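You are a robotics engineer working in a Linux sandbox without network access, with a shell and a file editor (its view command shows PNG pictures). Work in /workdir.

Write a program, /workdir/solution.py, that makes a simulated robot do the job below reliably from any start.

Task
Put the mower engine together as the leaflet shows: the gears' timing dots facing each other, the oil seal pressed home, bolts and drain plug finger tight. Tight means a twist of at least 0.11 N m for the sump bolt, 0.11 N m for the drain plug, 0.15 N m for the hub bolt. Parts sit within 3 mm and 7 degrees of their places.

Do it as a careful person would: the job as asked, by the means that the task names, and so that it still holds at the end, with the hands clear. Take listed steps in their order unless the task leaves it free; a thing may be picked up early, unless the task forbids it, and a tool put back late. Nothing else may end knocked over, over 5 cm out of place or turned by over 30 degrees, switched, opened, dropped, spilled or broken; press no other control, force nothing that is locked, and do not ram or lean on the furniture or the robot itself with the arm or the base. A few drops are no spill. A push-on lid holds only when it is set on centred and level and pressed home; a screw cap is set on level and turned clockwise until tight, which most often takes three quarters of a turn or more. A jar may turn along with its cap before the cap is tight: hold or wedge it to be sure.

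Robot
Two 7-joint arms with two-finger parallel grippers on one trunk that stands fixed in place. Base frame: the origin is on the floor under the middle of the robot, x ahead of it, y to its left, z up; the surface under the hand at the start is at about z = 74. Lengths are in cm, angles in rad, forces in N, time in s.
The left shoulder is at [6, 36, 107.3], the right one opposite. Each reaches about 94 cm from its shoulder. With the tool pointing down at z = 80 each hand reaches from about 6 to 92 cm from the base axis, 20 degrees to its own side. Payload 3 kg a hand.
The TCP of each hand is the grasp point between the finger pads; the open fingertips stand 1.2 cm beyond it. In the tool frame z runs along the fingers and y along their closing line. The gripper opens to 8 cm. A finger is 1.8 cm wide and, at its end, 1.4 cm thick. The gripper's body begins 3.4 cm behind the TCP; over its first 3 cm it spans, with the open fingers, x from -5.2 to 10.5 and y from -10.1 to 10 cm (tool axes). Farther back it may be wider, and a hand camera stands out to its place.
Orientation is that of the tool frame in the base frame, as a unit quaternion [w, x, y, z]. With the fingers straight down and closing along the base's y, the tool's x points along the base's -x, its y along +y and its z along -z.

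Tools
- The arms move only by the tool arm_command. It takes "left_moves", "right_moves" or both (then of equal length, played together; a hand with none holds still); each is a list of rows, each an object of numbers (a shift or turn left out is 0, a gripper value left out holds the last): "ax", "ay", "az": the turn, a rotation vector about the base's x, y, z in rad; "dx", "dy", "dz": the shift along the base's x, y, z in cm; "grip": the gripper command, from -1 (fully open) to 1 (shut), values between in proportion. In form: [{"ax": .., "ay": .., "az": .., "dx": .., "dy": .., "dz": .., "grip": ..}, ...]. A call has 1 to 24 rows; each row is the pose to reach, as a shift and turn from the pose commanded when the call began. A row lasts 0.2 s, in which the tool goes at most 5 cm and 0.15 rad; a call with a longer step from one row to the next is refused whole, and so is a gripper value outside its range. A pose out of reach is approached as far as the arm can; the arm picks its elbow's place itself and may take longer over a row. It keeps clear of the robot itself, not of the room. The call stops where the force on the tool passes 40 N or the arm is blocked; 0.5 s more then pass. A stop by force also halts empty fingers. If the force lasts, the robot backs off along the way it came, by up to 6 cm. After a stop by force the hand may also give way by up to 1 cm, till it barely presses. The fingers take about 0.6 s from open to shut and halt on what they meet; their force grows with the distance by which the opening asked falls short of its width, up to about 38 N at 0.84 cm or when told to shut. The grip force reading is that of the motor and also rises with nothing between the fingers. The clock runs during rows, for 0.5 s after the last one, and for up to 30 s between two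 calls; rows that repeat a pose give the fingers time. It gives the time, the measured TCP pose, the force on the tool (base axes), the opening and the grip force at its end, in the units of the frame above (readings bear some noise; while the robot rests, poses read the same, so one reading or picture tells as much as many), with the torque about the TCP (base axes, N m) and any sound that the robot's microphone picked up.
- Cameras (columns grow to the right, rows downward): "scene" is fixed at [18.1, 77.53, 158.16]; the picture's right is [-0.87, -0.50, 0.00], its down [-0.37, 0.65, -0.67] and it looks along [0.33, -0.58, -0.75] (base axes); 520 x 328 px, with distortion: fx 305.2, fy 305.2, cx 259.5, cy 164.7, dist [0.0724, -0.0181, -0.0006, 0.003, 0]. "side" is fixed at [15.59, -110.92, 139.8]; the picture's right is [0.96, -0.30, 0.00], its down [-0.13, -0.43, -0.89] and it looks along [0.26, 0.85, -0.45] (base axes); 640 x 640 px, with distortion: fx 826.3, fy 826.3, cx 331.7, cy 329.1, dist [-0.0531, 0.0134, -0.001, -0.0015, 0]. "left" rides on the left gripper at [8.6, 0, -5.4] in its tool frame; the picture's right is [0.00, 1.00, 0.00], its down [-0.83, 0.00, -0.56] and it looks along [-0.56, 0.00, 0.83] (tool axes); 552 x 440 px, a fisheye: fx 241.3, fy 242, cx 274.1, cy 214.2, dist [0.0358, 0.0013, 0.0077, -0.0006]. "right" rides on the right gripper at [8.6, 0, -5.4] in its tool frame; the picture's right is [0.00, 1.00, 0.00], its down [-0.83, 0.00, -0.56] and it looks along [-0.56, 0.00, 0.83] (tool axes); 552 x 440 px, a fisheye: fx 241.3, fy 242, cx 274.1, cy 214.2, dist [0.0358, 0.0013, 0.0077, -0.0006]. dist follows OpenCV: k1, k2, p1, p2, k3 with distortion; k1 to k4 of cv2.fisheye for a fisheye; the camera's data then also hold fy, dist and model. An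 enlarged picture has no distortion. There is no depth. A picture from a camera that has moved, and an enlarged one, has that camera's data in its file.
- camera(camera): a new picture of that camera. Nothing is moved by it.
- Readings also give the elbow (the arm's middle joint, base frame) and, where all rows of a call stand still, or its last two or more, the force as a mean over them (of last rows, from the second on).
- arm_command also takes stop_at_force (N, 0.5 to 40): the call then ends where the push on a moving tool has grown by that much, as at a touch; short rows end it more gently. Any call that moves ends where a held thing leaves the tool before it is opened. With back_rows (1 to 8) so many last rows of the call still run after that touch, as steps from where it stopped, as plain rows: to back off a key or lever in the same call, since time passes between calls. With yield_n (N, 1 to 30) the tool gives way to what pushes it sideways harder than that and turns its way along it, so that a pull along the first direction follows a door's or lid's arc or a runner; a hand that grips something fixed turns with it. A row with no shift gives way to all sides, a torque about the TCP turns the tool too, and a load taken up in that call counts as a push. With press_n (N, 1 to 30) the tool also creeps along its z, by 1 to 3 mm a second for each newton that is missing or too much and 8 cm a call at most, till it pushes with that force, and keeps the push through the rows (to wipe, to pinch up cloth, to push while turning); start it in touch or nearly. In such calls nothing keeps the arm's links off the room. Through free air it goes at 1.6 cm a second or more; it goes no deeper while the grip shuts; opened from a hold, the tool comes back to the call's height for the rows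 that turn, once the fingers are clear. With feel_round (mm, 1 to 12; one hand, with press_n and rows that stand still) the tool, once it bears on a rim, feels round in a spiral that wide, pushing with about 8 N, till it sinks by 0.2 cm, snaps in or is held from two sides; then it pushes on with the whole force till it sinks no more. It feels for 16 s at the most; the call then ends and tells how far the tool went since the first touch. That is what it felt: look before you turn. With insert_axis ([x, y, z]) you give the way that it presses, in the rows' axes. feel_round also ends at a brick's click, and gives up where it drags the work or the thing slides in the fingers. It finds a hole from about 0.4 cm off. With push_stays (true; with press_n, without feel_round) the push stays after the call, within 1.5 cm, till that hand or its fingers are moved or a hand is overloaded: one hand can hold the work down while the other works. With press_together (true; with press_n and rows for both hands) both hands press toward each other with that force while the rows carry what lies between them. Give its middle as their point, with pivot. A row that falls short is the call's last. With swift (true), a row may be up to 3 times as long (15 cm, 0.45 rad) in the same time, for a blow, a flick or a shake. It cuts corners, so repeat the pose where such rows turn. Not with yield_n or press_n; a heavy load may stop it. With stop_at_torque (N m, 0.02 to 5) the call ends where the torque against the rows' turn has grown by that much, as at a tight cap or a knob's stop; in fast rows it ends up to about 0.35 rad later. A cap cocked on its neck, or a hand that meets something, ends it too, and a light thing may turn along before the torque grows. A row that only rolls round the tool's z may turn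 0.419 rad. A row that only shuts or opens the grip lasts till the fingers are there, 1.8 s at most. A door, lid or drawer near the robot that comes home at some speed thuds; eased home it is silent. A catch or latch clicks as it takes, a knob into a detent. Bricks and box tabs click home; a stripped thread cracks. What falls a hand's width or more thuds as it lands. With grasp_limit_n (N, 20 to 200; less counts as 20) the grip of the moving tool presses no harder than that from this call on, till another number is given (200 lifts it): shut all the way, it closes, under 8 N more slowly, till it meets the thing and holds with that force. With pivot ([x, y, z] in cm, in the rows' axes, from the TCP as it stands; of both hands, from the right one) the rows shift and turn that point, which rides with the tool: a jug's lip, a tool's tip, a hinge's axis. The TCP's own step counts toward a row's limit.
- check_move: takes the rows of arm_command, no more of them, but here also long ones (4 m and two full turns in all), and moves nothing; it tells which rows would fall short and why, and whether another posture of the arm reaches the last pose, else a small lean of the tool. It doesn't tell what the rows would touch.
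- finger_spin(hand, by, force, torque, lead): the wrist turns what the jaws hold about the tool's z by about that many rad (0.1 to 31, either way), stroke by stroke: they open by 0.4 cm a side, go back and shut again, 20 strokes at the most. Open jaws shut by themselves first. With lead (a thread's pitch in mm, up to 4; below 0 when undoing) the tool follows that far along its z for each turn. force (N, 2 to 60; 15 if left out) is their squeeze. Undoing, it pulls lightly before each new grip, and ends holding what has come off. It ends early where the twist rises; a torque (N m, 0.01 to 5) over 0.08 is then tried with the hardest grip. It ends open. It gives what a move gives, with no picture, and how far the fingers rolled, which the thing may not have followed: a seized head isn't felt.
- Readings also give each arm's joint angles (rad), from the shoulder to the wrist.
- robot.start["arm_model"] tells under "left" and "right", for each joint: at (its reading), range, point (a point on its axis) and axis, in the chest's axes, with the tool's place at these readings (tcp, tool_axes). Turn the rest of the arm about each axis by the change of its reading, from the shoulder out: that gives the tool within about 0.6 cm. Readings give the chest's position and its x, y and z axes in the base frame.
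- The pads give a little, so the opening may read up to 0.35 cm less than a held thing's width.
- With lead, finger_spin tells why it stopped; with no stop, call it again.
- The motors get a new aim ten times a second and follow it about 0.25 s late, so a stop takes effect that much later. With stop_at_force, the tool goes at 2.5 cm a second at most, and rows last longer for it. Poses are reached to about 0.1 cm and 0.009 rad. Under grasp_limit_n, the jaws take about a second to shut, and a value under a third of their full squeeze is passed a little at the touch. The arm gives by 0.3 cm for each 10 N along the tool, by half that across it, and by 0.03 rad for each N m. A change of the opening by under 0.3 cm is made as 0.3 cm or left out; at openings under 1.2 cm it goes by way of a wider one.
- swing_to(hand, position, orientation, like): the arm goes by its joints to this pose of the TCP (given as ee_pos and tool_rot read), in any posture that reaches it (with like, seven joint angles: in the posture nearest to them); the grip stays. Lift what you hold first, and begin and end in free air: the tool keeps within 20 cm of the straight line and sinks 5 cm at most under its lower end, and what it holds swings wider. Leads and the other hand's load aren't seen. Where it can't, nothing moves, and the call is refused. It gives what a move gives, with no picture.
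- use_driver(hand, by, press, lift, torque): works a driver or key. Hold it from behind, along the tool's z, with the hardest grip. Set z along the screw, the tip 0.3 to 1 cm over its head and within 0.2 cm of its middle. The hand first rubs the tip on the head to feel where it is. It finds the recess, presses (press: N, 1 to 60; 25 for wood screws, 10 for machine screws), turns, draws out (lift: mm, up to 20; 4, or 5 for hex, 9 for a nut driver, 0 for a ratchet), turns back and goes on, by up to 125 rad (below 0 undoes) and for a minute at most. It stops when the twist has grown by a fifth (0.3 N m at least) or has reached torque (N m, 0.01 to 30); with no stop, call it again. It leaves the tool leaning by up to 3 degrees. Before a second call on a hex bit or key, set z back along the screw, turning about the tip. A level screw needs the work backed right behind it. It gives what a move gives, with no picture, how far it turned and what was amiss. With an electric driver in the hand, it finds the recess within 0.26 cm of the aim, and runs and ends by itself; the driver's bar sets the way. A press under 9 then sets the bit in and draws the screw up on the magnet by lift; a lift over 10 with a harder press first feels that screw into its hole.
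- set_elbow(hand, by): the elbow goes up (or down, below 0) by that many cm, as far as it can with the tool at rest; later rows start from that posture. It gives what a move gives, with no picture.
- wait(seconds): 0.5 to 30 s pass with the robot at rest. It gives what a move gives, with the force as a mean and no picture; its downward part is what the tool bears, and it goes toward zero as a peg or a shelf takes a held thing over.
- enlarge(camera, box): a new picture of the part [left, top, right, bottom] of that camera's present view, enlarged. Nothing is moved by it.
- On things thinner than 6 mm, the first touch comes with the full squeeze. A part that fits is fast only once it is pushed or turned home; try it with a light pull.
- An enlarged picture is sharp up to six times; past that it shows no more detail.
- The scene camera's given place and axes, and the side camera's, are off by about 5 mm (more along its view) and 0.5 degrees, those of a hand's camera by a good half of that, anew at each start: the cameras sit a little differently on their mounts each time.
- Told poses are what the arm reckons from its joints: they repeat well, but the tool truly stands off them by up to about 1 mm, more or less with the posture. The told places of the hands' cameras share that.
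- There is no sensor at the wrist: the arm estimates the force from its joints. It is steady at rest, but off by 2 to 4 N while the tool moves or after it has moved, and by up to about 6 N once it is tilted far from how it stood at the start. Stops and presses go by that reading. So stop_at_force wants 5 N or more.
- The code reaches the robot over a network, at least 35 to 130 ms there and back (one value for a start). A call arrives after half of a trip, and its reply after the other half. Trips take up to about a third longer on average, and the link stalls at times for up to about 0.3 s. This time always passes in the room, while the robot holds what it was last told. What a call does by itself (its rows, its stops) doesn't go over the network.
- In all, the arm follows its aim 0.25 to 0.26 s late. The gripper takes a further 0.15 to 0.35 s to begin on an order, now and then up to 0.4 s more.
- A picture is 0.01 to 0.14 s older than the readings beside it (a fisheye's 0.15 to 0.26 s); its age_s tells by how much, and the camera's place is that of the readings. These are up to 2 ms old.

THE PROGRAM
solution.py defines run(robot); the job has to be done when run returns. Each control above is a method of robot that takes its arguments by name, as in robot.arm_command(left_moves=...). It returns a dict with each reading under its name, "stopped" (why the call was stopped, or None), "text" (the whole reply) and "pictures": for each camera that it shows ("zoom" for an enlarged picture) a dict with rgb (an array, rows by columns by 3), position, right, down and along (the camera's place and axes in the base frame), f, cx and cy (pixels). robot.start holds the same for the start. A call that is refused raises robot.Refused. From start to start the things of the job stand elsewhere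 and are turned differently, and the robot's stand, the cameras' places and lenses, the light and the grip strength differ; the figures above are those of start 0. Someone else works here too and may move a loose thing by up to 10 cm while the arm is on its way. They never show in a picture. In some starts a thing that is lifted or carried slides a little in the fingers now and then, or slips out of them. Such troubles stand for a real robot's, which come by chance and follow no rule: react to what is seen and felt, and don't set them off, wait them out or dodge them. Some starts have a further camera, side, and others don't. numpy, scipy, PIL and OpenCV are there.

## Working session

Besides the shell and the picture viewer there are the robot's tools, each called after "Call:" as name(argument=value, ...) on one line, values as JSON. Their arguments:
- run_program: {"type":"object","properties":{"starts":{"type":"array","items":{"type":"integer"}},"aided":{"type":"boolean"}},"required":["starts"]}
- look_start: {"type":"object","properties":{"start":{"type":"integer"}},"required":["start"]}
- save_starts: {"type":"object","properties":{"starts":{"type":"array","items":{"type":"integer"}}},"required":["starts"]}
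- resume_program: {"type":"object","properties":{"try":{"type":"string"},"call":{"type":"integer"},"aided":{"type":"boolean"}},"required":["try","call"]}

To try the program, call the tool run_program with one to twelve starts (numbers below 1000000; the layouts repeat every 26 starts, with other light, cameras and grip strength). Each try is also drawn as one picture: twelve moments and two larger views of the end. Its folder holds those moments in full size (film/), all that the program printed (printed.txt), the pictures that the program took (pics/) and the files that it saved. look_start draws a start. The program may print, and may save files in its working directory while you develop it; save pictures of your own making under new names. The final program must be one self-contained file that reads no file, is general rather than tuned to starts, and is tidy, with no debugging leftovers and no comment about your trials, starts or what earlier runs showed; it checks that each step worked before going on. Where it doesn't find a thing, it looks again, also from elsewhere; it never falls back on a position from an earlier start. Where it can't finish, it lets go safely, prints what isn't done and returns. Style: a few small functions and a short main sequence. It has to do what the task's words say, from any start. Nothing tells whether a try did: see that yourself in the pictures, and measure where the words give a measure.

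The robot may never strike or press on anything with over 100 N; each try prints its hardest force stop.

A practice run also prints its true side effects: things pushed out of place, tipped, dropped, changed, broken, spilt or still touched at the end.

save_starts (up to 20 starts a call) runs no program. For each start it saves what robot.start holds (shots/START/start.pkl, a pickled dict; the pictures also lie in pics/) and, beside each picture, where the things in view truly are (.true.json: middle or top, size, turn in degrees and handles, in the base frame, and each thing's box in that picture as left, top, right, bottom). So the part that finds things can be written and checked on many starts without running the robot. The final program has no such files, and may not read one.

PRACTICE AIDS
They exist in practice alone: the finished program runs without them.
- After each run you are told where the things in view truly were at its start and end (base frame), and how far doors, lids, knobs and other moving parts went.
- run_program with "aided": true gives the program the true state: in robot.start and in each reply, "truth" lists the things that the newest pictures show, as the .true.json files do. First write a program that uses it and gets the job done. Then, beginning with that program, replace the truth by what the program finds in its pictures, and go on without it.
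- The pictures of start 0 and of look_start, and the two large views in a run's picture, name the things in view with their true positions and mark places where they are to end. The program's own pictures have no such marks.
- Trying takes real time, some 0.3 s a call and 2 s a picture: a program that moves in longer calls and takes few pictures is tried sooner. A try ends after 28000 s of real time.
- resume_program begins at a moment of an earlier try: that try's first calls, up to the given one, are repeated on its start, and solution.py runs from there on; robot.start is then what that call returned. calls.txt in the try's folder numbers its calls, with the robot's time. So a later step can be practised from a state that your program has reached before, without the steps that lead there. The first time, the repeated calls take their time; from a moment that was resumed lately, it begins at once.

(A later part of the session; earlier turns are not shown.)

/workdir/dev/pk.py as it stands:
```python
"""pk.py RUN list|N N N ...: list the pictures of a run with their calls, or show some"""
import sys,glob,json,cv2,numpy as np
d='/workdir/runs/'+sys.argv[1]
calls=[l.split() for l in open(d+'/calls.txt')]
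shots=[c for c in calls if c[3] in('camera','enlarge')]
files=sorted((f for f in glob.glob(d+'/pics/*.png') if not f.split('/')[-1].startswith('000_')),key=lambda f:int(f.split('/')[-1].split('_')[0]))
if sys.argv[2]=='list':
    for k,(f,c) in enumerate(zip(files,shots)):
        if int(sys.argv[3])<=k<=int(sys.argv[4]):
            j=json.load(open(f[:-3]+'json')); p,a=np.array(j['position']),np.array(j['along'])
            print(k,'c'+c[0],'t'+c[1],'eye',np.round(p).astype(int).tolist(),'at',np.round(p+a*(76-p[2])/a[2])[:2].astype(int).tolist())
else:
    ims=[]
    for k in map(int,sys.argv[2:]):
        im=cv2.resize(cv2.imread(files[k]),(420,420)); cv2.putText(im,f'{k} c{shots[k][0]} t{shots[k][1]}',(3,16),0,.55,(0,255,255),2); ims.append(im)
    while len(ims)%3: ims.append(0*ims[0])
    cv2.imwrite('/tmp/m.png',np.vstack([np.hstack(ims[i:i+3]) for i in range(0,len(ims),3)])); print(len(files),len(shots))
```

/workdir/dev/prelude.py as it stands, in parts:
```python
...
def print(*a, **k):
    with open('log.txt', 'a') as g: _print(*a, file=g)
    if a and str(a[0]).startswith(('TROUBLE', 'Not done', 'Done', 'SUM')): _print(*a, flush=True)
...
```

```bash
cd /workdir && for f in $(grep -l "press_seal" runs/*/log.txt); do echo "== $f"; awk '/>> press_seal/{p=1} /GAUGE seal/{g=$0} /TRUTH.*oil seal/{if(!p)t=$0} p==1{print g; print t; p=2} p==2&&/press_n|stop_at_force|TRUTH|Trouble/{print} p==2&&/CHECKPOINT/{exit}' $f | sed -e "s/, 'yield_n': 2, 'insert_axis': \[0, 0, -1\]//" -e 's/M\[[^]]*\]//' -e 's/side [-0-9]* tilt [0-9.]*//' -e 's/, 0.0, 0.0, 0.0\]/]/' | cut -c1-150; done | tail -120
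```

```text
   1928 t4199 arm_c r 4x[0.0, 0.0, -1.72] {'stop_at_force': 10.0} -> [-0.0, 0.09, 19.63]  F[0.5, 0.5, -0.6]  o4.66 g0.0 w1
   1932 t4206 arm_c r 22x[-0.01, 0.02, -4.98] {'stop_at_force': 10} -> [-0.01, 0.13, 15.09]  F[-2.5, -1.3, 6.3]  o2.62 g0.1 w7
   1933 t4209 arm_c r 12x[0.0, 0.0, 0.0] {'press_n': 15} -> [-0.02, 0.12, 14.97]  F[0.2, -0.1, 14.3]  o2.65 g0.2 w18 heard: snap
   1934 t4211 arm_c r 5x[0.0, 0.0, 0.0] {'press_n': 2} -> [-0.07, 0.09, 14.98]  F[0.3, 1.4, 2.0]  o2.62 g0.0 w9
== runs/049_start39/log.txt
GAUGE seal 0.51 z 13.51 share 0.60

   1427 t3031 arm_c r 4x[0.0, 0.0, -1.72] {'stop_at_force': 10.0} -> [0.03, 0.07, 19.62]  F[2.6, 1.3, 1.5]  o4.65 g0.0 w1
   1431 t3038 arm_c r 22x[0.08, 0.02, -4.96] {'stop_at_force': 10} -> [0.12, 0.06, 15.13]  F[1.1, 0.6, 1.3]  o2.66 g0.0 w6 stopped in row 20 (right ha
   1432 t3040 arm_c r 4x[0.01, 0.0, -0.44] {'stop_at_force': 10} -> [0.13, 0.07, 15.13]  F[1.5, 0.8, 0.6]  o2.66 g0.1 w6 stopped in row 4 (right hand)
   1433 t3042 arm_c r 12x[0.0, 0.0, 0.0] {'press_n': 15} -> [0.12, 0.07, 15.1]  F[1.6, 0.5, 14.1]  o2.66 g0.0 w13
   1434 t3046 arm_c r 12x[0.0, 0.0, 0.0] {'press_n': 30} -> [0.09, 0.04, 14.99]  F[2.4, 0.3, 30.0]  o2.66 g0.0 w13 heard: snap
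   1436 t3049 arm_c r 5x[0.0, 0.0, 0.0] {'press_n': 2} -> [-0.1, -0.13, 15.02]  F[2.7, 2.5, 2.7]  o2.66 g0.1 w7
== runs/049_start41/log.txt
GAUGE seal 0.16 z 13.16 share 0.53

   1159 t2442 arm_c l 4x[0.0, 0.0, -1.72] {'stop_at_force': 10.0} -> [0.08, 0.05, 19.7]  F[0.0, 0.8, 0.5]  o4.64 g0.1 w1
   1163 t2449 arm_c l 23x[0.04, 0.02, -5.07] {'stop_at_force': 10} -> [0.06, 0.14, 15.43]  F[0.3, 0.4, -0.8]  o2.81 g0.1 w5 heard: snap stopped in row
   1164 t2451 arm_c l 6x[0.01, 0.0, -0.78] {'stop_at_force': 10} -> [0.06, 0.11, 14.9]  F[0.4, 2.3, 0.9]  o2.77 g0.1 w6 stopped in row 6 (left hand): 
   1165 t2452 arm_c l 3x[0.0, 0.0, -0.25] {'stop_at_force': 10} -> [0.07, 0.11, 14.9]  F[-1.2, 3.4, 7.2]  o2.77 g0.1 w8
   1166 t2455 arm_c l 12x[0.0, 0.0, 0.0] {'press_n': 15} -> [0.07, 0.1, 14.89]  F[-1.0, 3.6, 14.7]  o2.77 g0.0 w20
   1167 t2456 arm_c l 5x[0.0, 0.0, 0.0] {'press_n': 2} -> [-0.03, 0.17, 14.91]  F[2.2, 2.1, 2.3]  o2.81 g0.2 w10
== runs/049_start42/log.txt
GAUGE seal 0.09 z 13.09 share 0.74

   1173 t2527 arm_c r 4x[0.0, 0.0, -1.72] {'stop_at_force': 10.0} -> [0.09, 0.0, 19.62]  F[1.2, 0.1, 1.8]  o4.66 g0.1 w1
   1177 t2535 arm_c r 22x[0.05, -0.06, -4.97] {'stop_at_force': 10} -> [0.14, -0.03, 15.1]  F[1.5, 1.3, 6.9]  o2.66 g0.0 w8
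   1178 t2538 arm_c r 12x[0.0, 0.0, 0.0] {'press_n': 15} -> [0.13, -0.05, 14.99]  F[1.1, 0.2, 14.9]  o2.68 g0.2 w19 heard: snap
   1179 t2540 arm_c r 5x[0.0, 0.0, 0.0] {'press_n': 2} -> [0.04, -0.13, 14.99]  F[1.5, 0.1, 2.2]  o2.66 g0.1 w11
== runs/049_start44/log.txt
GAUGE seal 0.26 z 13.26 share 0.69

   1355 t2862 arm_c r 4x[0.0, 0.0, -1.72] {'stop_at_force': 10.0} -> [0.02, 0.02, 19.61]  F[0.4, -0.8, 3.8]  o4.68 g0.0 w1
   1359 t2869 arm_c r 23x[-0.01, -0.07, -5.05] {'stop_at_force': 10} -> [-0.04, -0.05, 15.12]  F[-0.1, -0.3, 2.7]  o2.66 g0.1 w7 stopped in row 22 (ri
   1360 t2870 arm_c r 5x[-0.0, -0.01, -0.53] {'stop_at_force': 10} -> [-0.03, -0.04, 15.12]  F[0.1, -0.6, 2.6]  o2.66 g0.2 w8 stopped in row 4 (right 
   1361 t2873 arm_c r 12x[0.0, 0.0, 0.0] {'press_n': 15} -> [-0.08, -0.06, 14.97]  F[1.0, -1.3, 14.4]  o2.66 g0.0 w18 heard: snap
   1362 t2875 arm_c r 5x[0.0, 0.0, 0.0] {'press_n': 2} -> [-0.14, -0.14, 14.99]  F[1.2, -0.2, 1.6]  o2.66 g0.5 w11
== runs/049_start45/log.txt
GAUGE seal 0.14 z 13.14 share 0.67

   1304 t2756 arm_c l 4x[0.0, 0.0, -1.72] {'stop_at_force': 10.0} -> [0.12, -0.0, 19.76]  F[0.3, 0.1, 0.7]  o4.66 g0.0 w1
   1308 t2763 arm_c l 23x[-0.05, -0.02, -5.02] {'stop_at_force': 10} -> [0.08, -0.02, 15.16]  F[1.6, 2.2, 8.3]  o2.66 g0.0 w7
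   1309 t2766 arm_c l 12x[0.0, 0.0, 0.0] {'press_n': 15} -> [0.08, -0.01, 15.14]  F[0.8, 0.6, 15.7]  o2.66 g0.1 w17
   1310 t2769 arm_c l 12x[0.0, 0.0, 0.0] {'press_n': 30} -> [0.11, -0.02, 15.02]  F[0.0, 1.2, 30.6]  o2.68 g0.1 w20 heard: snap
   1312 t2773 arm_c l 5x[0.0, 0.0, 0.0] {'press_n': 2} -> [-0.03, 0.04, 15.05]  F[2.5, 0.8, 2.0]  o2.68 g0.3 w10
== runs/051_start52/log.txt
GAUGE seal 0.17 z 13.17 share 0.69

   1572 t3472 arm_c r 4x[0.0, 0.0, -1.72] {'stop_at_force': 10.0} -> [0.02, 0.04, 19.65]  F[-1.1, -2.1, -2.3]  o4.65 g0.1 w1
   1576 t3480 arm_c r 22x[-0.0, -0.06, -4.98] {'stop_at_force': 10} -> [0.04, 0.03, 15.17]  F[-1.0, -2.1, -1.6]  o2.55 g0.5 w12 stopped in row 22 (rig
   1577 t3482 arm_c r 5x[-0.0, -0.01, -0.52] {'stop_at_force': 10} -> [0.03, 0.03, 15.17]  F[-1.2, -2.7, -1.6]  o2.55 g0.2 w15 stopped in row 5 (right
   1578 t3485 arm_c r 12x[0.0, 0.0, 0.0] {'press_n': 15} -> [0.05, 0.02, 15.05]  F[-0.6, -1.9, 13.6]  o2.58 g1.0 w23 heard: snap
   1579 t3486 arm_c r 5x[0.0, 0.0, 0.0] {'press_n': 2} -> [0.04, 0.0, 15.06]  F[-1.1, -2.8, 3.0]  o2.55 g0.1 w12
== runs/051_start53/log.txt
GAUGE seal 0.21 z 13.21 share 0.75

   1192 t2529 arm_c r 4x[0.0, 0.0, -1.72] {'stop_at_force': 10.0} -> [0.04, -0.05, 19.64]  F[0.1, -0.2, -0.1]  o4.65 g0.1 w1
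   1196 t2536 arm_c r 23x[0.06, 0.03, -5.01] {'stop_at_force': 10} -> [0.08, -0.01, 15.08]  F[1.6, 2.8, 0.1]  o2.66 g0.0 w9 stopped in row 23 (right h
   1197 t2538 arm_c r 4x[0.01, 0.0, -0.45] {'stop_at_force': 10} -> [0.08, -0.01, 15.08]  F[-0.3, 2.7, 0.0]  o2.66 g0.1 w10 stopped in row 3 (right ha
   1198 t2541 arm_c r 12x[0.0, 0.0, 0.0] {'press_n': 15} -> [0.06, -0.03, 14.94]  F[0.0, 3.3, 14.9]  o2.62 g0.1 w25 heard: snap
   1199 t2542 arm_c r 5x[0.0, 0.0, 0.0] {'press_n': 2} -> [0.03, -0.05, 14.94]  F[1.5, 3.4, 1.6]  o2.66 g0.6 w13
== runs/051_start55/log.txt
GAUGE seal 0.08 z 13.08 share 0.72

   1223 t2515 arm_c l 4x[0.0, 0.0, -1.72] {'stop_at_force': 10.0} -> [0.12, 0.05, 19.69]  F[-0.8, -2.8, 3.0]  o4.63 g0.0 w1
   1227 t2522 arm_c l 23x[-0.01, -0.03, -5.1] {'stop_at_force': 10} -> [0.16, -0.01, 15.11]  F[0.8, -2.1, 3.6]  o2.63 g0.1 w9 stopped in row 22 (left 
   1228 t2523 arm_c l 4x[-0.0, -0.0, -0.49] {'stop_at_force': 10} -> [0.16, -0.02, 15.11]  F[1.1, -1.9, 3.1]  o2.63 g0.1 w9 stopped in row 3 (left han
   1229 t2526 arm_c l 12x[0.0, 0.0, 0.0] {'press_n': 15} -> [0.12, 0.02, 14.97]  F[1.1, -1.4, 14.1]  o2.63 g0.1 w25 heard: snap
   1230 t2527 arm_c l 5x[0.0, 0.0, 0.0] {'press_n': 2} -> [0.08, 0.08, 15.09]  F[0.9, -1.4, 1.7]  o2.63 g0.0 w7
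== runs/051_start57/log.txt
GAUGE seal 0.09 z 13.09 share 0.66

   1294 t2664 arm_c l 4x[0.0, 0.0, -1.72] {'stop_at_force': 10.0} -> [0.02, -0.1, 19.81]  F[0.8, 2.4, 2.1]  o4.64 g0.1 w1
   1298 t2672 arm_c l 23x[-0.03, 0.01, -5.06] {'stop_at_force': 10} -> [0.0, -0.15, 15.15]  F[0.5, 2.8, 2.7]  o2.64 g0.2 w8 stopped in row 22 (left ha
   1299 t2673 arm_c l 4x[-0.0, 0.0, -0.44] {'stop_at_force': 10} -> [0.0, -0.15, 15.15]  F[0.2, 3.3, 3.2]  o2.64 g0.5 w9 stopped in row 3 (left hand):
   1300 t2676 arm_c l 12x[0.0, 0.0, 0.0] {'press_n': 15} -> [0.0, -0.12, 15.12]  F[-0.4, 2.8, 15.2]  o2.64 g0.0 w21
   1301 t2679 arm_c l 12x[0.0, 0.0, 0.0] {'press_n': 30} -> [-0.06, -0.14, 14.99]  F[-1.2, 3.7, 28.8]  o2.66 g0.6 w21 heard: snap
   1303 t2682 arm_c l 5x[0.0, 0.0, 0.0] {'press_n': 2} -> [-0.15, -0.09, 15.01]  F[2.4, 0.7, 1.3]  o2.68 g1.7 w11
== runs/051_start64/log.txt
GAUGE seal 0.18 z 13.18 share 0.73

   1171 t2441 arm_c r 4x[0.0, 0.0, -1.72] {'stop_at_force': 10.0} -> [0.08, 0.03, 19.65]  F[0.4, -0.2, 4.3]  o4.62 g0.0 w1
   1175 t2448 arm_c r 22x[0.07, 0.01, -5.0] {'stop_at_force': 10} -> [0.15, 0.01, 15.13]  F[-1.7, -3.7, 11.3]  o2.65 g0.1 w11
   1176 t2451 arm_c r 12x[0.0, 0.0, 0.0] {'press_n': 15} -> [0.13, 0.03, 15.12]  F[1.4, -1.9, 14.9]  o2.65 g0.0 w18
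   1177 t2454 arm_c r 12x[0.0, 0.0, 0.0] {'press_n': 30} -> [0.11, 0.01, 15.02]  F[-1.7, -2.3, 30.0]  o2.67 g0.9 w27 heard: snap
   1179 t2457 arm_c r 5x[0.0, 0.0, 0.0] {'press_n': 2} -> [-0.01, -0.1, 15.06]  F[1.8, 0.3, 1.9]  o2.67 g0.1 w11
== runs/051_start66/log.txt
GAUGE seal 0.15 z 13.15 share 0.67

   1143 t2362 arm_c r 4x[0.0, 0.0, -1.72] {'stop_at_force': 10.0} -> [0.01, 0.01, 19.66]  F[-0.8, 1.5, -0.1]  o4.61 g0.0 w1
   1147 t2368 arm_c r 22x[0.01, -0.04, -4.95] {'stop_at_force': 10} -> [0.01, -0.0, 15.13]  F[-3.0, 3.8, -1.1]  o2.59 g0.0 w7 stopped in row 20 (right
   1148 t2370 arm_c r 4x[0.0, -0.0, -0.43] {'stop_at_force': 10} -> [0.04, -0.01, 15.13]  F[-3.0, 3.5, -0.4]  o2.59 g0.0 w10 stopped in row 4 (right h
   1149 t2373 arm_c r 12x[0.0, 0.0, 0.0] {'press_n': 15} -> [0.03, -0.0, 15.09]  F[-3.4, 3.6, 15.2]  o2.59 g0.2 w22
   1150 t2376 arm_c r 12x[0.0, 0.0, 0.0] {'press_n': 30} -> [0.01, -0.01, 15.0]  F[-3.5, 3.1, 29.7]  o2.63 g0.3 w22 heard: snap
   1152 t2379 arm_c r 5x[0.0, 0.0, 0.0] {'press_n': 2} -> [-0.08, -0.02, 15.0]  F[-0.9, 3.7, 2.4]  o2.63 g0.8 w13
== runs/051_start85/log.txt
GAUGE seal 0.10 z 13.10 share 0.71

   1491 t3339 arm_c r 4x[0.0, 0.0, -1.72] {'stop_at_force': 10.0} -> [0.03, -0.07, 19.61]  F[-1.7, -0.2, 3.6]  o4.69 g0.1 w1
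   1495 t3347 arm_c r 22x[0.06, -0.03, -4.93] {'stop_at_force': 10} -> [0.09, -0.09, 15.1]  F[-5.7, -1.7, 10.6]  o2.57 g0.0 w8
   1496 t3350 arm_c r 12x[0.0, 0.0, 0.0] {'press_n': 15} -> [0.07, -0.08, 15.09]  F[-3.9, -1.2, 14.8]  o2.57 g0.0 w18
   1497 t3353 arm_c r 12x[0.0, 0.0, 0.0] {'press_n': 30} -> [0.04, -0.1, 14.98]  F[-4.2, -0.8, 31.0]  o2.57 g0.4 w20 heard: snap
   1499 t3356 arm_c r 5x[0.0, 0.0, 0.0] {'press_n': 2} -> [-0.18, -0.12, 15.04]  F[-0.5, 2.6, 1.7]  o2.64 g1.0 w8
== runs/058_start104/log.txt
GAUGE seal 0.58 z 13.58 share 0.37
  TRUTH [('oil seal', [0.01, 0.2, 13.79], 68.0, 11)]
   1650 t3707 arm_c r 22x[0.02, 0.06, -4.96] {'stop_at_force': 10} -> [0.02, 0.11, 15.04]  F[0.7, 2.9, 0.2]  o2.81 g0.0 w7 heard: snap stopped in row 
   1651 t3708 arm_c r 4x[0.0, 0.0, -0.36] {'stop_at_force': 10} -> [0.04, 0.11, 15.01]  F[-1.6, 1.3, 5.9]  o2.57 g0.7 w6
   1652 t3711 arm_c r 12x[0.0, 0.0, 0.0] {'press_n': 15} -> [0.05, 0.1, 15.0]  F[-0.4, 3.1, 14.3]  o2.57 g1.2 w18
   1653 t3713 arm_c r 5x[0.0, 0.0, 0.0] {'press_n': 2} -> [-0.01, 0.02, 14.98]  F[2.1, 3.2, 3.6]  o2.54 g0.7 w11
  TRUTH [('oil seal', [0.01, 0.2, 13.29], 67.0, 0)]
== runs/058_start116/log.txt
GAUGE seal 0.11 z 13.11 share 0.79
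  TRUTH [('oil seal', [0.0, 0.02, 13.39], 122.0, 0)]
   1660 t3641 arm_c r 4x[0.0, 0.0, -1.72] {'stop_at_force': 10.0} -> [0.01, 0.04, 19.65]  F[-1.4, -0.7, 0.2]  o4.65 g0.0 w1
   1664 t3648 arm_c r 22x[0.02, 0.07, -4.98] {'stop_at_force': 10} -> [-0.01, 0.12, 15.09]  F[-3.5, -2.8, 8.5]  o2.65 g0.5 w8
   1665 t3651 arm_c r 12x[0.0, 0.0, 0.0] {'press_n': 15} -> [-0.02, 0.1, 15.08]  F[-1.7, -0.7, 14.1]  o2.65 g0.1 w20
   1666 t3654 arm_c r 12x[0.0, 0.0, 0.0] {'press_n': 30} -> [-0.04, 0.14, 14.96]  F[-0.5, 0.0, 29.6]  o2.66 g0.3 w19 heard: snap
   1668 t3657 arm_c r 5x[0.0, 0.0, 0.0] {'press_n': 2} -> [-0.11, 0.08, 15.01]  F[0.8, 0.9, 3.4]  o2.67 g1.0 w10
  TRUTH [('oil seal', [0.0, 0.12, 13.29], 122.0, 0)]
```

```bash
cd /workdir && python3 dev/pk.py 061_start201 list 304 345; sed -n '1520,1600p' runs/061_start201/calls.txt | awk '{printf "%s:%s:%s ", $1,$2,substr($4,1,3)}'
```

```text
304 c1524 t3160.9 eye [65, 3, 87] at [57, 24]
305 c1526 t3165.0 eye [65, 3, 80] at [62, 10]
306 c1536 t3191.4 eye [57, 15, 95] at [86, 42]
307 c1537 t3191.6 eye [57, 15, 95] at [86, 42]
308 c1538 t3191.6 eye [57, 15, 95] at [86, 42]
309 c1543 t3197.9 eye [57, 15, 97] at [88, 45]
310 c1544 t3198.0 eye [57, 15, 97] at [88, 45]
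311 c1549 t3209.4 eye [58, 16, 99] at [67, 29]
312 c1550 t3209.5 eye [58, 16, 99] at [67, 29]
313 c1566 t3246.4 eye [48, -18, 113] at [70, -5]
314 c1570 t3254.7 eye [81, -17, 115] at [69, -10]
315 c1572 t3257.0 eye [75, 10, 115] at [61, 10]
316 c1574 t3260.6 eye [50, 12, 115] at [43, 24]
317 c1578 t3270.0 eye [71, 30, 106] at [60, 12]
318 c1582 t3275.1 eye [57, 34, 106] at [57, 13]
319 c1586 t3280.5 eye [53, 20, 108] at [59, 10]
320 c1590 t3286.6 eye [67, 16, 108] at [77, 22]
321 c1593 t3290.9 eye [48, 43, 115] at [60, 50]
322 c1595 t3294.2 eye [80, 43, 115] at [80, 29]
323 c1597 t3296.5 eye [77, 72, 116] at [71, 60]
324 c1599 t3298.7 eye [47, 70, 113] at [60, 48]
325 c1602 t3313.6 eye [58, 16, 99] at [67, 29]
326 c1603 t3313.6 eye [58, 16, 99] at [67, 29]
327 c1619 t3350.1 eye [48, -17, 113] at [70, -5]
328 c1622 t3357.6 eye [83, -20, 116] at [72, -13]
329 c1625 t3364.1 eye [81, 13, 115] at [70, 7]
330 c1627 t3366.9 eye [50, 14, 115] at [50, 0]
331 c1630 t3371.7 eye [67, 34, 108] at [67, 22]
332 c1634 t3376.7 eye [53, 30, 106] at [64, 12]
333 c1638 t3382.2 eye [57, 16, 108] at [67, 11]
334 c1642 t3388.2 eye [71, 20, 108] at [76, 30]
335 c1645 t3392.5 eye [47, 39, 115] at [54, 51]
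336 c1647 t3395.1 eye [82, 42, 115] at [75, 53]
337 c1649 t3402.6 eye [82, 72, 115] at [70, 65]
338 c1651 t3405.4 eye [50, 73, 116] at [43, 61]
339 c1655 t3422.2 eye [49, -1, 108] at [61, -1]
340 c1660 t3433.3 eye [58, 16, 99] at [67, 29]
341 c1661 t3433.4 eye [58, 16, 99] at [67, 29]
342 c1677 t3468.8 eye [50, -23, 113] at [73, -10]
343 c1680 t3475.8 eye [82, -15, 115] at [70, -8]
344 c1682 t3477.4 eye [70, 13, 115] at [57, 13]
345 c1684 t3479.7 eye [42, 20, 116] at [35, 8]
1520:3155.7:swi 1521:3157.4:arm 1522:3159.6:arm 1523:3160.9:arm 1524:3160.9:enl 1525:3165.0:arm 1526:3165.0:enl 1527:3168.5:arm 1528:3170.8:arm 1529:3173.1:arm 1530:3178.7:arm 1531:3181.2:arm 1532:3185.1:arm 1533:3187.5:arm 1534:3189.8:arm 1535:3191.4:arm 1536:3191.4:enl 1537:3191.6:cam 1538:3191.6:enl 1539:3193.0:arm 1540:3194.6:arm 1541:3195.9:arm 1542:3197.9:arm 1543:3197.9:cam 1544:3198.0:enl 1545:3200.4:arm 1546:3204.2:swi 1547:3207.6:swi 1548:3209.4:arm 1549:3209.4:cam 1550:3209.5:enl 1551:3210.9:arm 1552:3216.0:arm 1553:3219.0:arm 1554:3221.9:arm 1555:3223.7:arm 1556:3226.7:arm 1557:3228.4:arm 1558:3231.4:arm 1559:3233.2:arm 1560:3234.7:arm 1561:3237.3:arm 1562:3239.0:arm 1563:3241.2:arm 1564:3243.8:swi 1565:3246.3:arm 1566:3246.4:enl 1567:3250.2:swi 1568:3252.9:swi 1569:3254.6:arm 1570:3254.7:enl 1571:3257.0:swi 1572:3257.0:enl 1573:3260.6:swi 1574:3260.6:enl 1575:3264.5:swi 1576:3267.7:swi 1577:3270.0:arm 1578:3270.0:enl 1579:3272.0:arm 1580:3273.5:swi 1581:3275.0:arm 1582:3275.1:enl 1583:3277.1:arm 1584:3278.9:swi 1585:3280.5:arm 1586:3280.5:enl 1587:3282.5:arm 1588:3285.0:swi 1589:3286.5:arm 1590:3286.6:enl 1591:3288.6:arm 1592:3290.8:swi 1593:3290.9:enl 1594:3294.2:swi 1595:3294.2:enl 1596:3296.5:swi 1597:3296.5:enl 1598:3298.7:swi 1599:3298.7:enl 1600:3311.8:swi 
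```

```bash
cd /workdir && python3 dev/pk.py 061_start201 305 306 308 309 310 312 326 341 311; grep -H "TRUTH.*oil seal" runs/*/log.txt | grep "13\.[2-9]" | sed 's/.*runs\///' | cut -c1-140 | head -20; grep -h "heard" runs/*/log.txt | sed 's/.*heard/heard/' | cut -c1-40 | sed 's/ stopped.*//' | sort | uniq -c | sort -rn | head -20
```

```text
443 443
041_start0/log.txt:  TRUTH [('oil seal', [0.04, 0.05, 13.4], 80.0, 0)]
041_start0/log.txt:  TRUTH [('oil seal', [0.04, 0.05, 13.3], 80.0, 0)]
043_start5/log.txt:  TRUTH [('oil seal', [0.01, 0.02, 13.38], -67.0, 0)]
043_start5/log.txt:  TRUTH [('oil seal', [0.01, 0.02, 13.28], -67.0, 0)]
043_start9/log.txt:  TRUTH [('oil seal', [-0.11, 0.0, 13.48], 84.0, 0)]
043_start9/log.txt:  TRUTH [('oil seal', [-0.11, 0.0, 13.38], 85.0, 0)]
045_start27/log.txt:  TRUTH [('oil seal', [-0.07, -0.03, 13.42], -8.0, 0)]
045_start27/log.txt:  TRUTH [('oil seal', [-0.07, -0.03, 13.32], -8.0, 0)]
045_start29/log.txt:  TRUTH [('oil seal', [0.09, -0.07, 13.41], 56.0, 0)]
045_start29/log.txt:  TRUTH [('oil seal', [0.09, -0.07, 13.31], 56.0, 0)]
045_start31/log.txt:  TRUTH [('oil seal', [-0.0, -0.09, 13.45], -57.0, 0)]
045_start31/log.txt:  TRUTH [('oil seal', [-0.0, -0.09, 13.35], -57.0, 0)]
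045_start32/log.txt:  TRUTH [('oil seal', [0.02, -0.07, 13.83], -77.0, 10)]
045_start32/log.txt:  TRUTH [('oil seal', [0.02, -0.07, 13.33], -74.0, 0)]
046_start10/log.txt:  TRUTH [('oil seal', [0.07, -0.12, 13.38], 213.0, 0)]
046_start10/log.txt:  TRUTH [('oil seal', [0.07, -0.12, 13.28], 213.0, 0)]
046_start11/log.txt:  TRUTH [('oil seal', [0.07, -0.1, 13.4], 159.0, 0)]
046_start11/log.txt:  TRUTH [('oil seal', [0.07, -0.1, 13.3], 159.0, 0)]
046_start28/log.txt:  TRUTH [('oil seal', [-0.09, 0.02, 13.95], 264.0, 12)]
046_start28/log.txt:  TRUTH [('oil seal', [0.01, 0.02, 13.35], 269.0, 0)]
     61 heard: thud
     37 heard: snap
      3 heard: thud, thud
      1 heard: thud, thud, thud, thud
      1 heard: thud, thud, thud
      1 heard: snap hardest press of base, trunk
```

View /tmp/m.png

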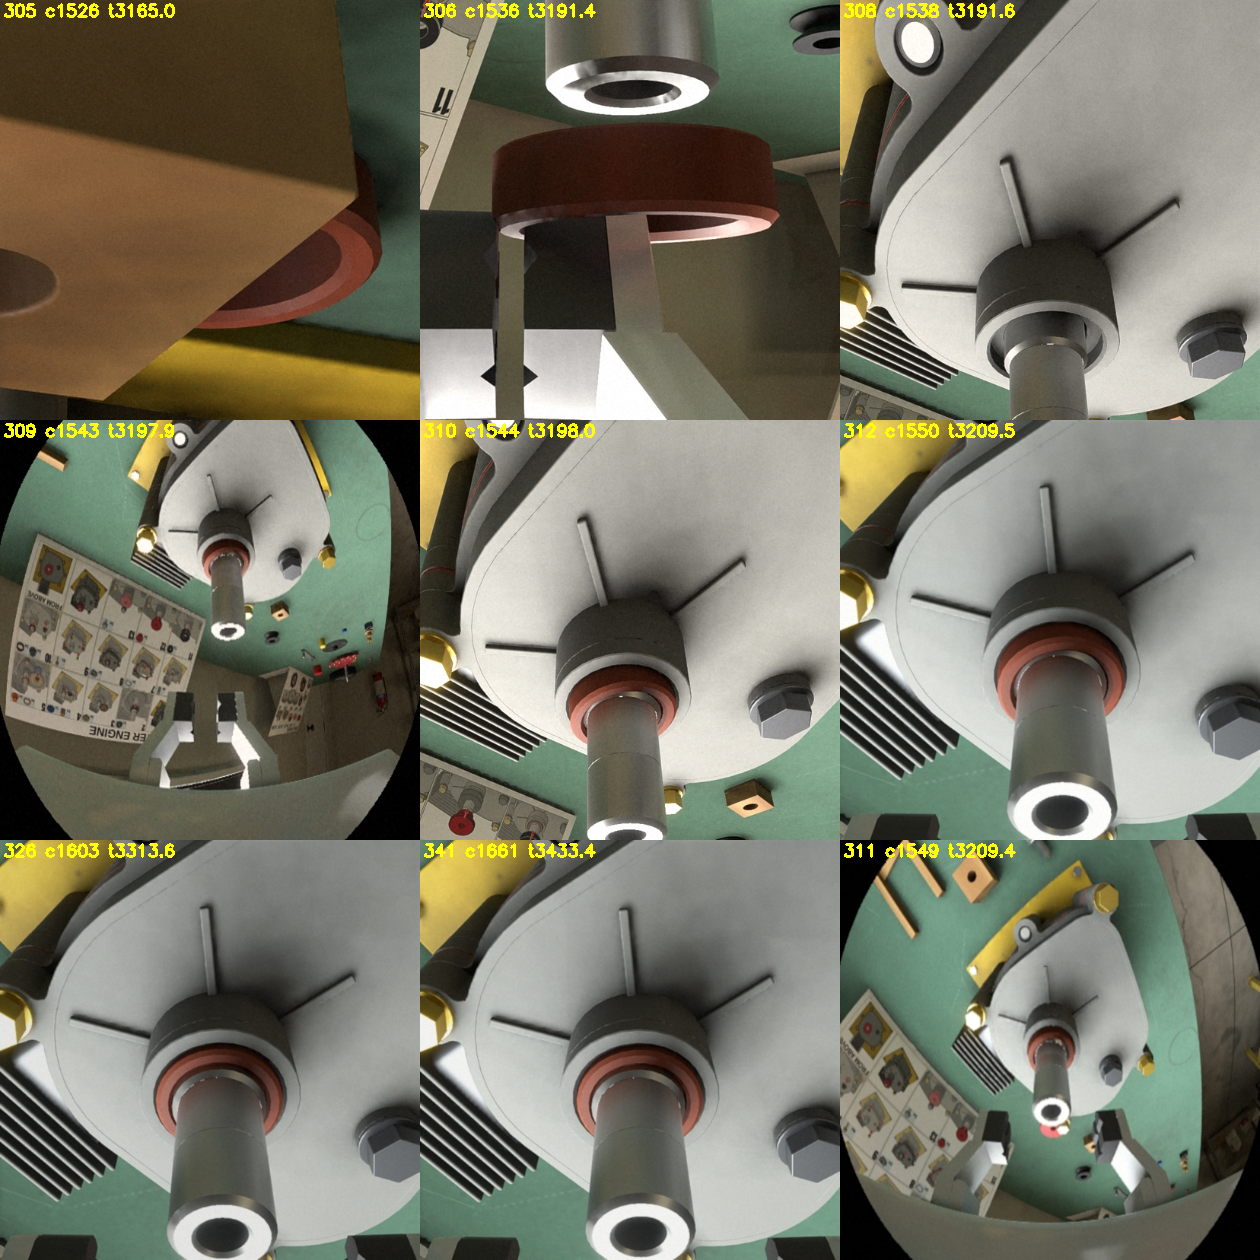

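```bash
cd /workdir; grep -B1 "heard: snap" runs/*/log.txt | grep "heard: snap" | grep -v "press_n" | sed 's/.*runs\///' | cut -c1-200; grep -c "press_seal" runs/*/log.txt | grep -v ":0" | awk -F: '{s+=$2} END {print s}'; python3 dev/pk.py 061_start199 list 0 1000 | awk '{split($3,a,"t"); if (a[2]>660 && a[2]<1330) print}'
```

```text
046_start28/log.txt:   1093 t2290 arm_c l 23x[-0.02, -0.05, -5.08, 0.0, 0.0, 0.0] {'stop_at_force': 10} -> [-0.18, -0.05, 15.03] side -150 tilt 0.3 F[1.7, 1.3, -0.1] M[0.06, 0.42, 0.16] o2.58 g0.4 w5 
049_start41/log.txt:   1163 t2449 arm_c l 23x[0.04, 0.02, -5.07, 0.0, 0.0, 0.0] {'stop_at_force': 10} -> [0.06, 0.14, 15.43] side 5 tilt 0.3 F[0.3, 0.4, -0.8] M[0.08, -0.04, -0.19] o2.81 g0.1 w5 heard
058_start104/log.txt:   1650 t3707 arm_c r 22x[0.02, 0.06, -4.96, 0.0, 0.0, 0.0] {'stop_at_force': 10} -> [0.02, 0.11, 15.04] side -90 tilt 0.3 F[0.7, 2.9, 0.2] M[-0.21, 0.19, 0.03] o2.81 g0.0 w7 hear
44
89 c314 t661.9 eye [40, -15, 91] at [55, -7]
90 c317 t666.1 eye [40, -15, 83] at [48, -11]
91 c327 t691.9 eye [59, -23, 89] at [62, -9]
92 c328 t692.1 eye [59, -23, 89] at [62, -9]
93 c329 t692.2 eye [59, -23, 89] at [62, -9]
94 c337 t704.4 eye [58, -23, 89] at [62, -9]
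95 c338 t704.4 eye [58, -23, 89] at [62, -9]
96 c342 t715.5 eye [78, -38, 117] at [78, -36]
97 c344 t717.8 eye [78, -38, 96] at [78, -37]
98 c347 t722.5 eye [78, -38, 89] at [78, -37]
99 c352 t733.0 eye [78, -38, 92] at [78, -37]
100 c359 t748.3 eye [49, -46, 113] at [71, -33]
101 c361 t751.2 eye [80, -47, 115] at [80, -33]
102 c363 t752.9 eye [80, -19, 115] at [73, -8]
103 c365 t755.6 eye [48, -17, 115] at [48, -3]
104 c368 t759.6 eye [71, 0, 108] at [61, 5]
105 c372 t765.0 eye [57, 3, 108] at [46, 3]
106 c376 t770.1 eye [53, -10, 108] at [43, -5]
107 c380 t775.1 eye [67, -14, 108] at [57, -8]
108 c383 t779.8 eye [50, 10, 115] at [50, 24]
109 c385 t783.3 eye [77, 7, 115] at [63, 7]
110 c389 t791.2 eye [80, 43, 115] at [74, 31]
111 c391 t794.0 eye [48, 40, 115] at [48, 27]
112 c394 t809.3 eye [69, -3, 108] at [59, -9]
113 c399 t838.5 eye [46, -32, 108] at [57, -32]
114 c403 t844.5 eye [55, -21, 106] at [75, -21]
115 c407 t850.5 eye [44, -13, 106] at [64, -13]
116 c411 t857.8 eye [69, -20, 106] at [79, -38]
117 c415 t866.9 eye [76, -23, 104] at [92, -51]
118 c419 t878.0 eye [71, -17, 106] at [81, -35]
119 c423 t887.5 eye [90, -28, 108] at [81, -22]
120 c428 t900.0 eye [84, -27, 96] at [83, -27]
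121 c431 t904.5 eye [84, -27, 89] at [83, -27]
122 c436 t921.3 eye [84, -27, 97] at [83, -27]
123 c441 t942.6 eye [68, -9, 94] at [68, -8]
124 c442 t942.8 eye [68, -9, 94] at [68, -8]
125 c443 t942.9 eye [68, -9, 94] at [68, -8]
126 c448 t949.6 eye [68, -9, 96] at [68, -7]
127 c449 t949.7 eye [68, -9, 96] at [68, -7]
128 c453 t956.9 eye [52, -1, 108] at [57, 9]
129 c454 t956.9 eye [52, -1, 108] at [57, 9]
130 c457 t963.0 eye [46, -45, 113] at [71, -44]
131 c459 t967.0 eye [82, -50, 113] at [70, -28]
132 c461 t969.6 eye [83, -18, 115] at [71, -11]
133 c463 t972.8 eye [45, -12, 115] at [45, 1]
134 c466 t977.8 eye [67, 3, 108] at [61, 13]
135 c470 t983.0 eye [53, 0, 108] at [53, 11]
136 c474 t988.0 eye [57, -14, 108] at [57, -3]
137 c478 t993.1 eye [71, -10, 108] at [65, 0]
138 c481 t997.1 eye [50, 9, 115] at [50, 23]
139 c483 t1000.7 eye [74, 9, 115] at [60, 9]
140 c486 t1006.7 eye [79, 43, 115] at [72, 31]
141 c488 t1009.2 eye [48, 41, 116] at [48, 27]
142 c491 t1042.0 eye [54, -21, 108] at [43, -21]
143 c496 t1055.4 eye [76, -36, 108] at [70, -27]
144 c500 t1065.5 eye [52, -1, 108] at [57, 9]
145 c504 t1071.7 eye [49, -5, 106] at [59, 12]
146 c508 t1077.5 eye [73, -12, 106] at [73, 9]
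147 c515 t1095.5 eye [67, 6, 94] at [71, -41]
148 c517 t1097.5 eye [67, 6, 93] at [71, -36]
149 c525 t1114.6 eye [50, -49, 113] at [72, -36]
150 c527 t1117.2 eye [77, -50, 115] at [77, -36]
151 c529 t1118.9 eye [80, -19, 115] at [73, -8]
152 c531 t1121.2 eye [52, -15, 115] at [52, -1]
153 c534 t1125.1 eye [72, -5, 106] at [62, 13]
154 c538 t1130.4 eye [62, 5, 108] at [52, 10]
155 c542 t1135.5 eye [52, -5, 108] at [46, 5]
156 c546 t1140.7 eye [62, -15, 106] at [62, 5]
157 c549 t1144.5 eye [46, 9, 115] at [46, 23]
158 c553 t1152.6 eye [83, 12, 115] at [71, 5]
159 c555 t1154.2 eye [83, 41, 115] at [76, 29]
160 c557 t1156.9 eye [47, 37, 115] at [54, 25]
161 c560 t1173.2 eye [70, -3, 104] at [70, -36]
162 c564 t1196.3 eye [54, -21, 108] at [45, -26]
163 c568 t1210.6 eye [50, -7, 108] at [50, -19]
164 c572 t1215.7 eye [49, -7, 108] at [49, -18]
165 c576 t1223.2 eye [62, -18, 108] at [51, -18]
166 c580 t1230.4 eye [56, 6, 108] at [46, 1]
167 c586 t1264.0 eye [51, -10, 102] at [56, -15]
168 c589 t1267.7 eye [51, -10, 95] at [54, -13]
169 c598 t1284.6 eye [50, -3, 106] at [67, 7]
170 c602 t1290.8 eye [74, -10, 108] at [74, 2]
171 c606 t1299.8 eye [42, -46, 115] at [49, -58]
172 c608 t1303.9 eye [79, -49, 115] at [79, -36]
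173 c610 t1306.4 eye [74, -18, 115] at [74, -4]
174 c612 t1309.5 eye [55, -21, 115] at [62, -9]
175 c615 t1314.8 eye [71, 0, 108] at [76, -10]
176 c619 t1324.0 eye [57, 3, 108] at [46, 3]
177 c623 t1329.0 eye [53, -10, 108] at [43, -5]
```

```bash
cd /workdir && grep -h -A1 "'press_n': 30" runs/*/log.txt | grep -v "press_n\|^--" | sed -e 's/M\[[^]]*\]//' | cut -c1-190 | tail -22; python3 - <<'EOF'
import glob,cv2,numpy as np
d='/workdir/runs/061_start201'
files=sorted((f for f in glob.glob(d+'/pics/*.png') if not f.split('/')[-1].startswith('000_')),key=lambda f:int(f.split('/')[-1].split('_')[0]))
for k in (312,326,341):
    im=cv2.imread(files[k]).astype(float)+1
    red=(im[...,2]>1.6*im[...,1])&(im[...,2]>1.6*im[...,0])
    n,lab,st,c=cv2.connectedComponentsWithStats(red.astype('u1')); j=1+st[1:,4].argmax()
    print(k,im.shape,st[j])
EOF
python3 dev/pk.py 061_start199 98 99 119 121 122 123 126 128 129; cp /tmp/m.png /tmp/m1.png; python3 dev/pk.py 061_start199 127 144 145 146 147 148 153 167 169
```

```text
   803 t1789 arm_c r 6x[0.0, 0.0, 0.0, 0.0, 0.0, 0.0]  -> [-1.87, -6.35, 10.35] side 110 tilt 0.7 F[-0.1, -1.0, 30.1]  o0.0 g27.2 w1
   333 t702 arm_c r 6x[0.0, 0.0, 0.0, 0.0, 0.0, 0.0]  -> [-1.82, -6.35, 10.36] side 110 tilt 0.5 F[0.2, 0.4, 30.1]  o0.0 g20.8 w1
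   379 t790 arm_c r 6x[0.0, 0.0, 0.0, 0.0, 0.0, 0.0]  -> [-0.85, 11.02, 10.36] side 135 tilt 1.0 F[0.4, 0.6, 28.4]  o0.0 g20.5 w1
   967 t2067 arm_c l 6x[0.0, 0.0, 0.0, 0.0, 0.0, 0.0]  -> [-0.73, 10.98, 10.52] side 105 tilt 0.2 F[-1.6, 2.0, 30.8]  o0.0 g21.1 w38
   390 t802 arm_c l 6x[0.0, 0.0, 0.0, 0.0, 0.0, 0.0]  -> [-1.83, -6.21, 10.4] side 45 tilt 1.3 F[-1.2, 0.5, 29.8]  o0.0 g23.2 w1
   435 t892 arm_c l 6x[0.0, 0.0, 0.0, 0.0, 0.0, 0.0]  -> [-1.88, -6.36, 10.45] side 110 tilt 0.7 F[-0.4, 0.5, 30.8]  o0.0 g29.8 w1
   542 t1125 arm_c l 6x[0.0, 0.0, 0.0, 0.0, 0.0, 0.0]  -> [-0.87, 10.96, 10.44] side -120 tilt 0.7 F[0.1, 2.4, 30.0]  o0.0 g29.8 w1
   1132 t2352 arm_c l 6x[0.0, 0.0, 0.0, 0.0, 0.0, 0.0]  -> [-0.92, 10.99, 10.51] side 105 tilt 0.2 F[-0.8, 4.2, 29.2]  o0.0 g29.1 w33
   1302 t2681 arm_c l 6x[0.0, 0.0, 0.0, 0.0, 0.0, 0.0]  -> [-0.06, -0.14, 14.99] side -140 tilt 0.1 F[-1.0, 3.8, 28.9]  o2.66 g0.5 w13
   322 t694 arm_c l 6x[0.0, 0.0, 0.0, 0.0, 0.0, 0.0]  -> [-0.81, 11.13, 10.4] side 120 tilt 0.1 F[-0.7, 0.2, 30.3]  o0.0 g26.0 w1
   1178 t2456 arm_c r 6x[0.0, 0.0, 0.0, 0.0, 0.0, 0.0]  -> [0.11, 0.01, 15.02] side -95 tilt 0.4 F[-1.6, -2.3, 29.8]  o2.67 g0.3 w12
   325 t681 arm_c r 6x[0.0, 0.0, 0.0, 0.0, 0.0, 0.0]  -> [-1.91, -6.35, 10.45] side 110 tilt 0.4 F[-2.6, 0.0, -0.1]  o0.0 g0.1 w1
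   1151 t2377 arm_c r 6x[0.0, 0.0, 0.0, 0.0, 0.0, 0.0]  -> [0.01, -0.01, 15.0] side 145 tilt 0.5 F[-3.5, 3.0, 29.7]  o2.63 g0.2 w12
   388 t882 arm_c l 6x[0.0, 0.0, 0.0, 0.0, 0.0, 0.0]  -> [-0.79, 11.07, 10.48] side 110 tilt 0.8 F[1.7, 1.1, 30.2]  o0.0 g26.6 w2
   589 t1344 arm_c l 6x[0.0, 0.0, 0.0, 0.0, 0.0, 0.0]  -> [-1.9, -6.35, 10.46] side 45 tilt 0.7 F[0.5, 0.6, 29.2]  o0.0 g26.5 w1
   1342 t3036 arm_c l 6x[0.0, 0.0, 0.0, 0.0, 0.0, 0.0]  -> [-0.84, 10.95, 10.56] side 105 tilt 0.0 F[0.8, 0.3, 28.7]  o0.0 g24.3 w42
   1498 t3354 arm_c r 6x[0.0, 0.0, 0.0, 0.0, 0.0, 0.0]  -> [0.04, -0.1, 14.98] side 5 tilt 0.3 F[-4.3, -0.9, 31.1]  o2.57 g0.5 w11
   507 t1011 arm_c l 6x[0.0, 0.0, 0.0, 0.0, 0.0, 0.0]  -> [-1.88, -6.3, 10.44] side 45 tilt 1.0 F[1.1, 3.1, 27.3]  o0.0 g29.3 w1
   1002 t2277 arm_c r 6x[0.0, 0.0, 0.0, 0.0, 0.0, 0.0]  -> [-0.83, 11.17, 10.42] side -40 tilt 0.8 F[-0.9, 1.8, 28.4]  o0.0 g26.6 w2
   974 t2124 arm_c l 6x[0.0, 0.0, 0.0, 0.0, 0.0, 0.0]  -> [-1.89, -6.26, 10.44] side 110 tilt 0.9 F[0.3, 3.6, 31.4]  o0.0 g21.3 w1
   1147 t2512 arm_c l 6x[0.0, 0.0, 0.0, 0.0, 0.0, 0.0]  -> [-0.86, 11.09, 10.42] side 120 tilt 0.8 F[-0.3, -0.5, 29.9]  o0.0 g21.1 w1
   1667 t3656 arm_c r 6x[0.0, 0.0, 0.0, 0.0, 0.0, 0.0]  -> [-0.04, 0.14, 14.96] side -95 tilt 0.2 F[-0.8, 0.0, 30.1]  o2.66 g0.2 w10
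312 (552, 552, 3) [ 208  266  166  120 6652]
326 (552, 552, 3) [ 207  267  164  113 5039]
341 (552, 552, 3) [ 208  269  163  111 4741]
274 274
274 274
```

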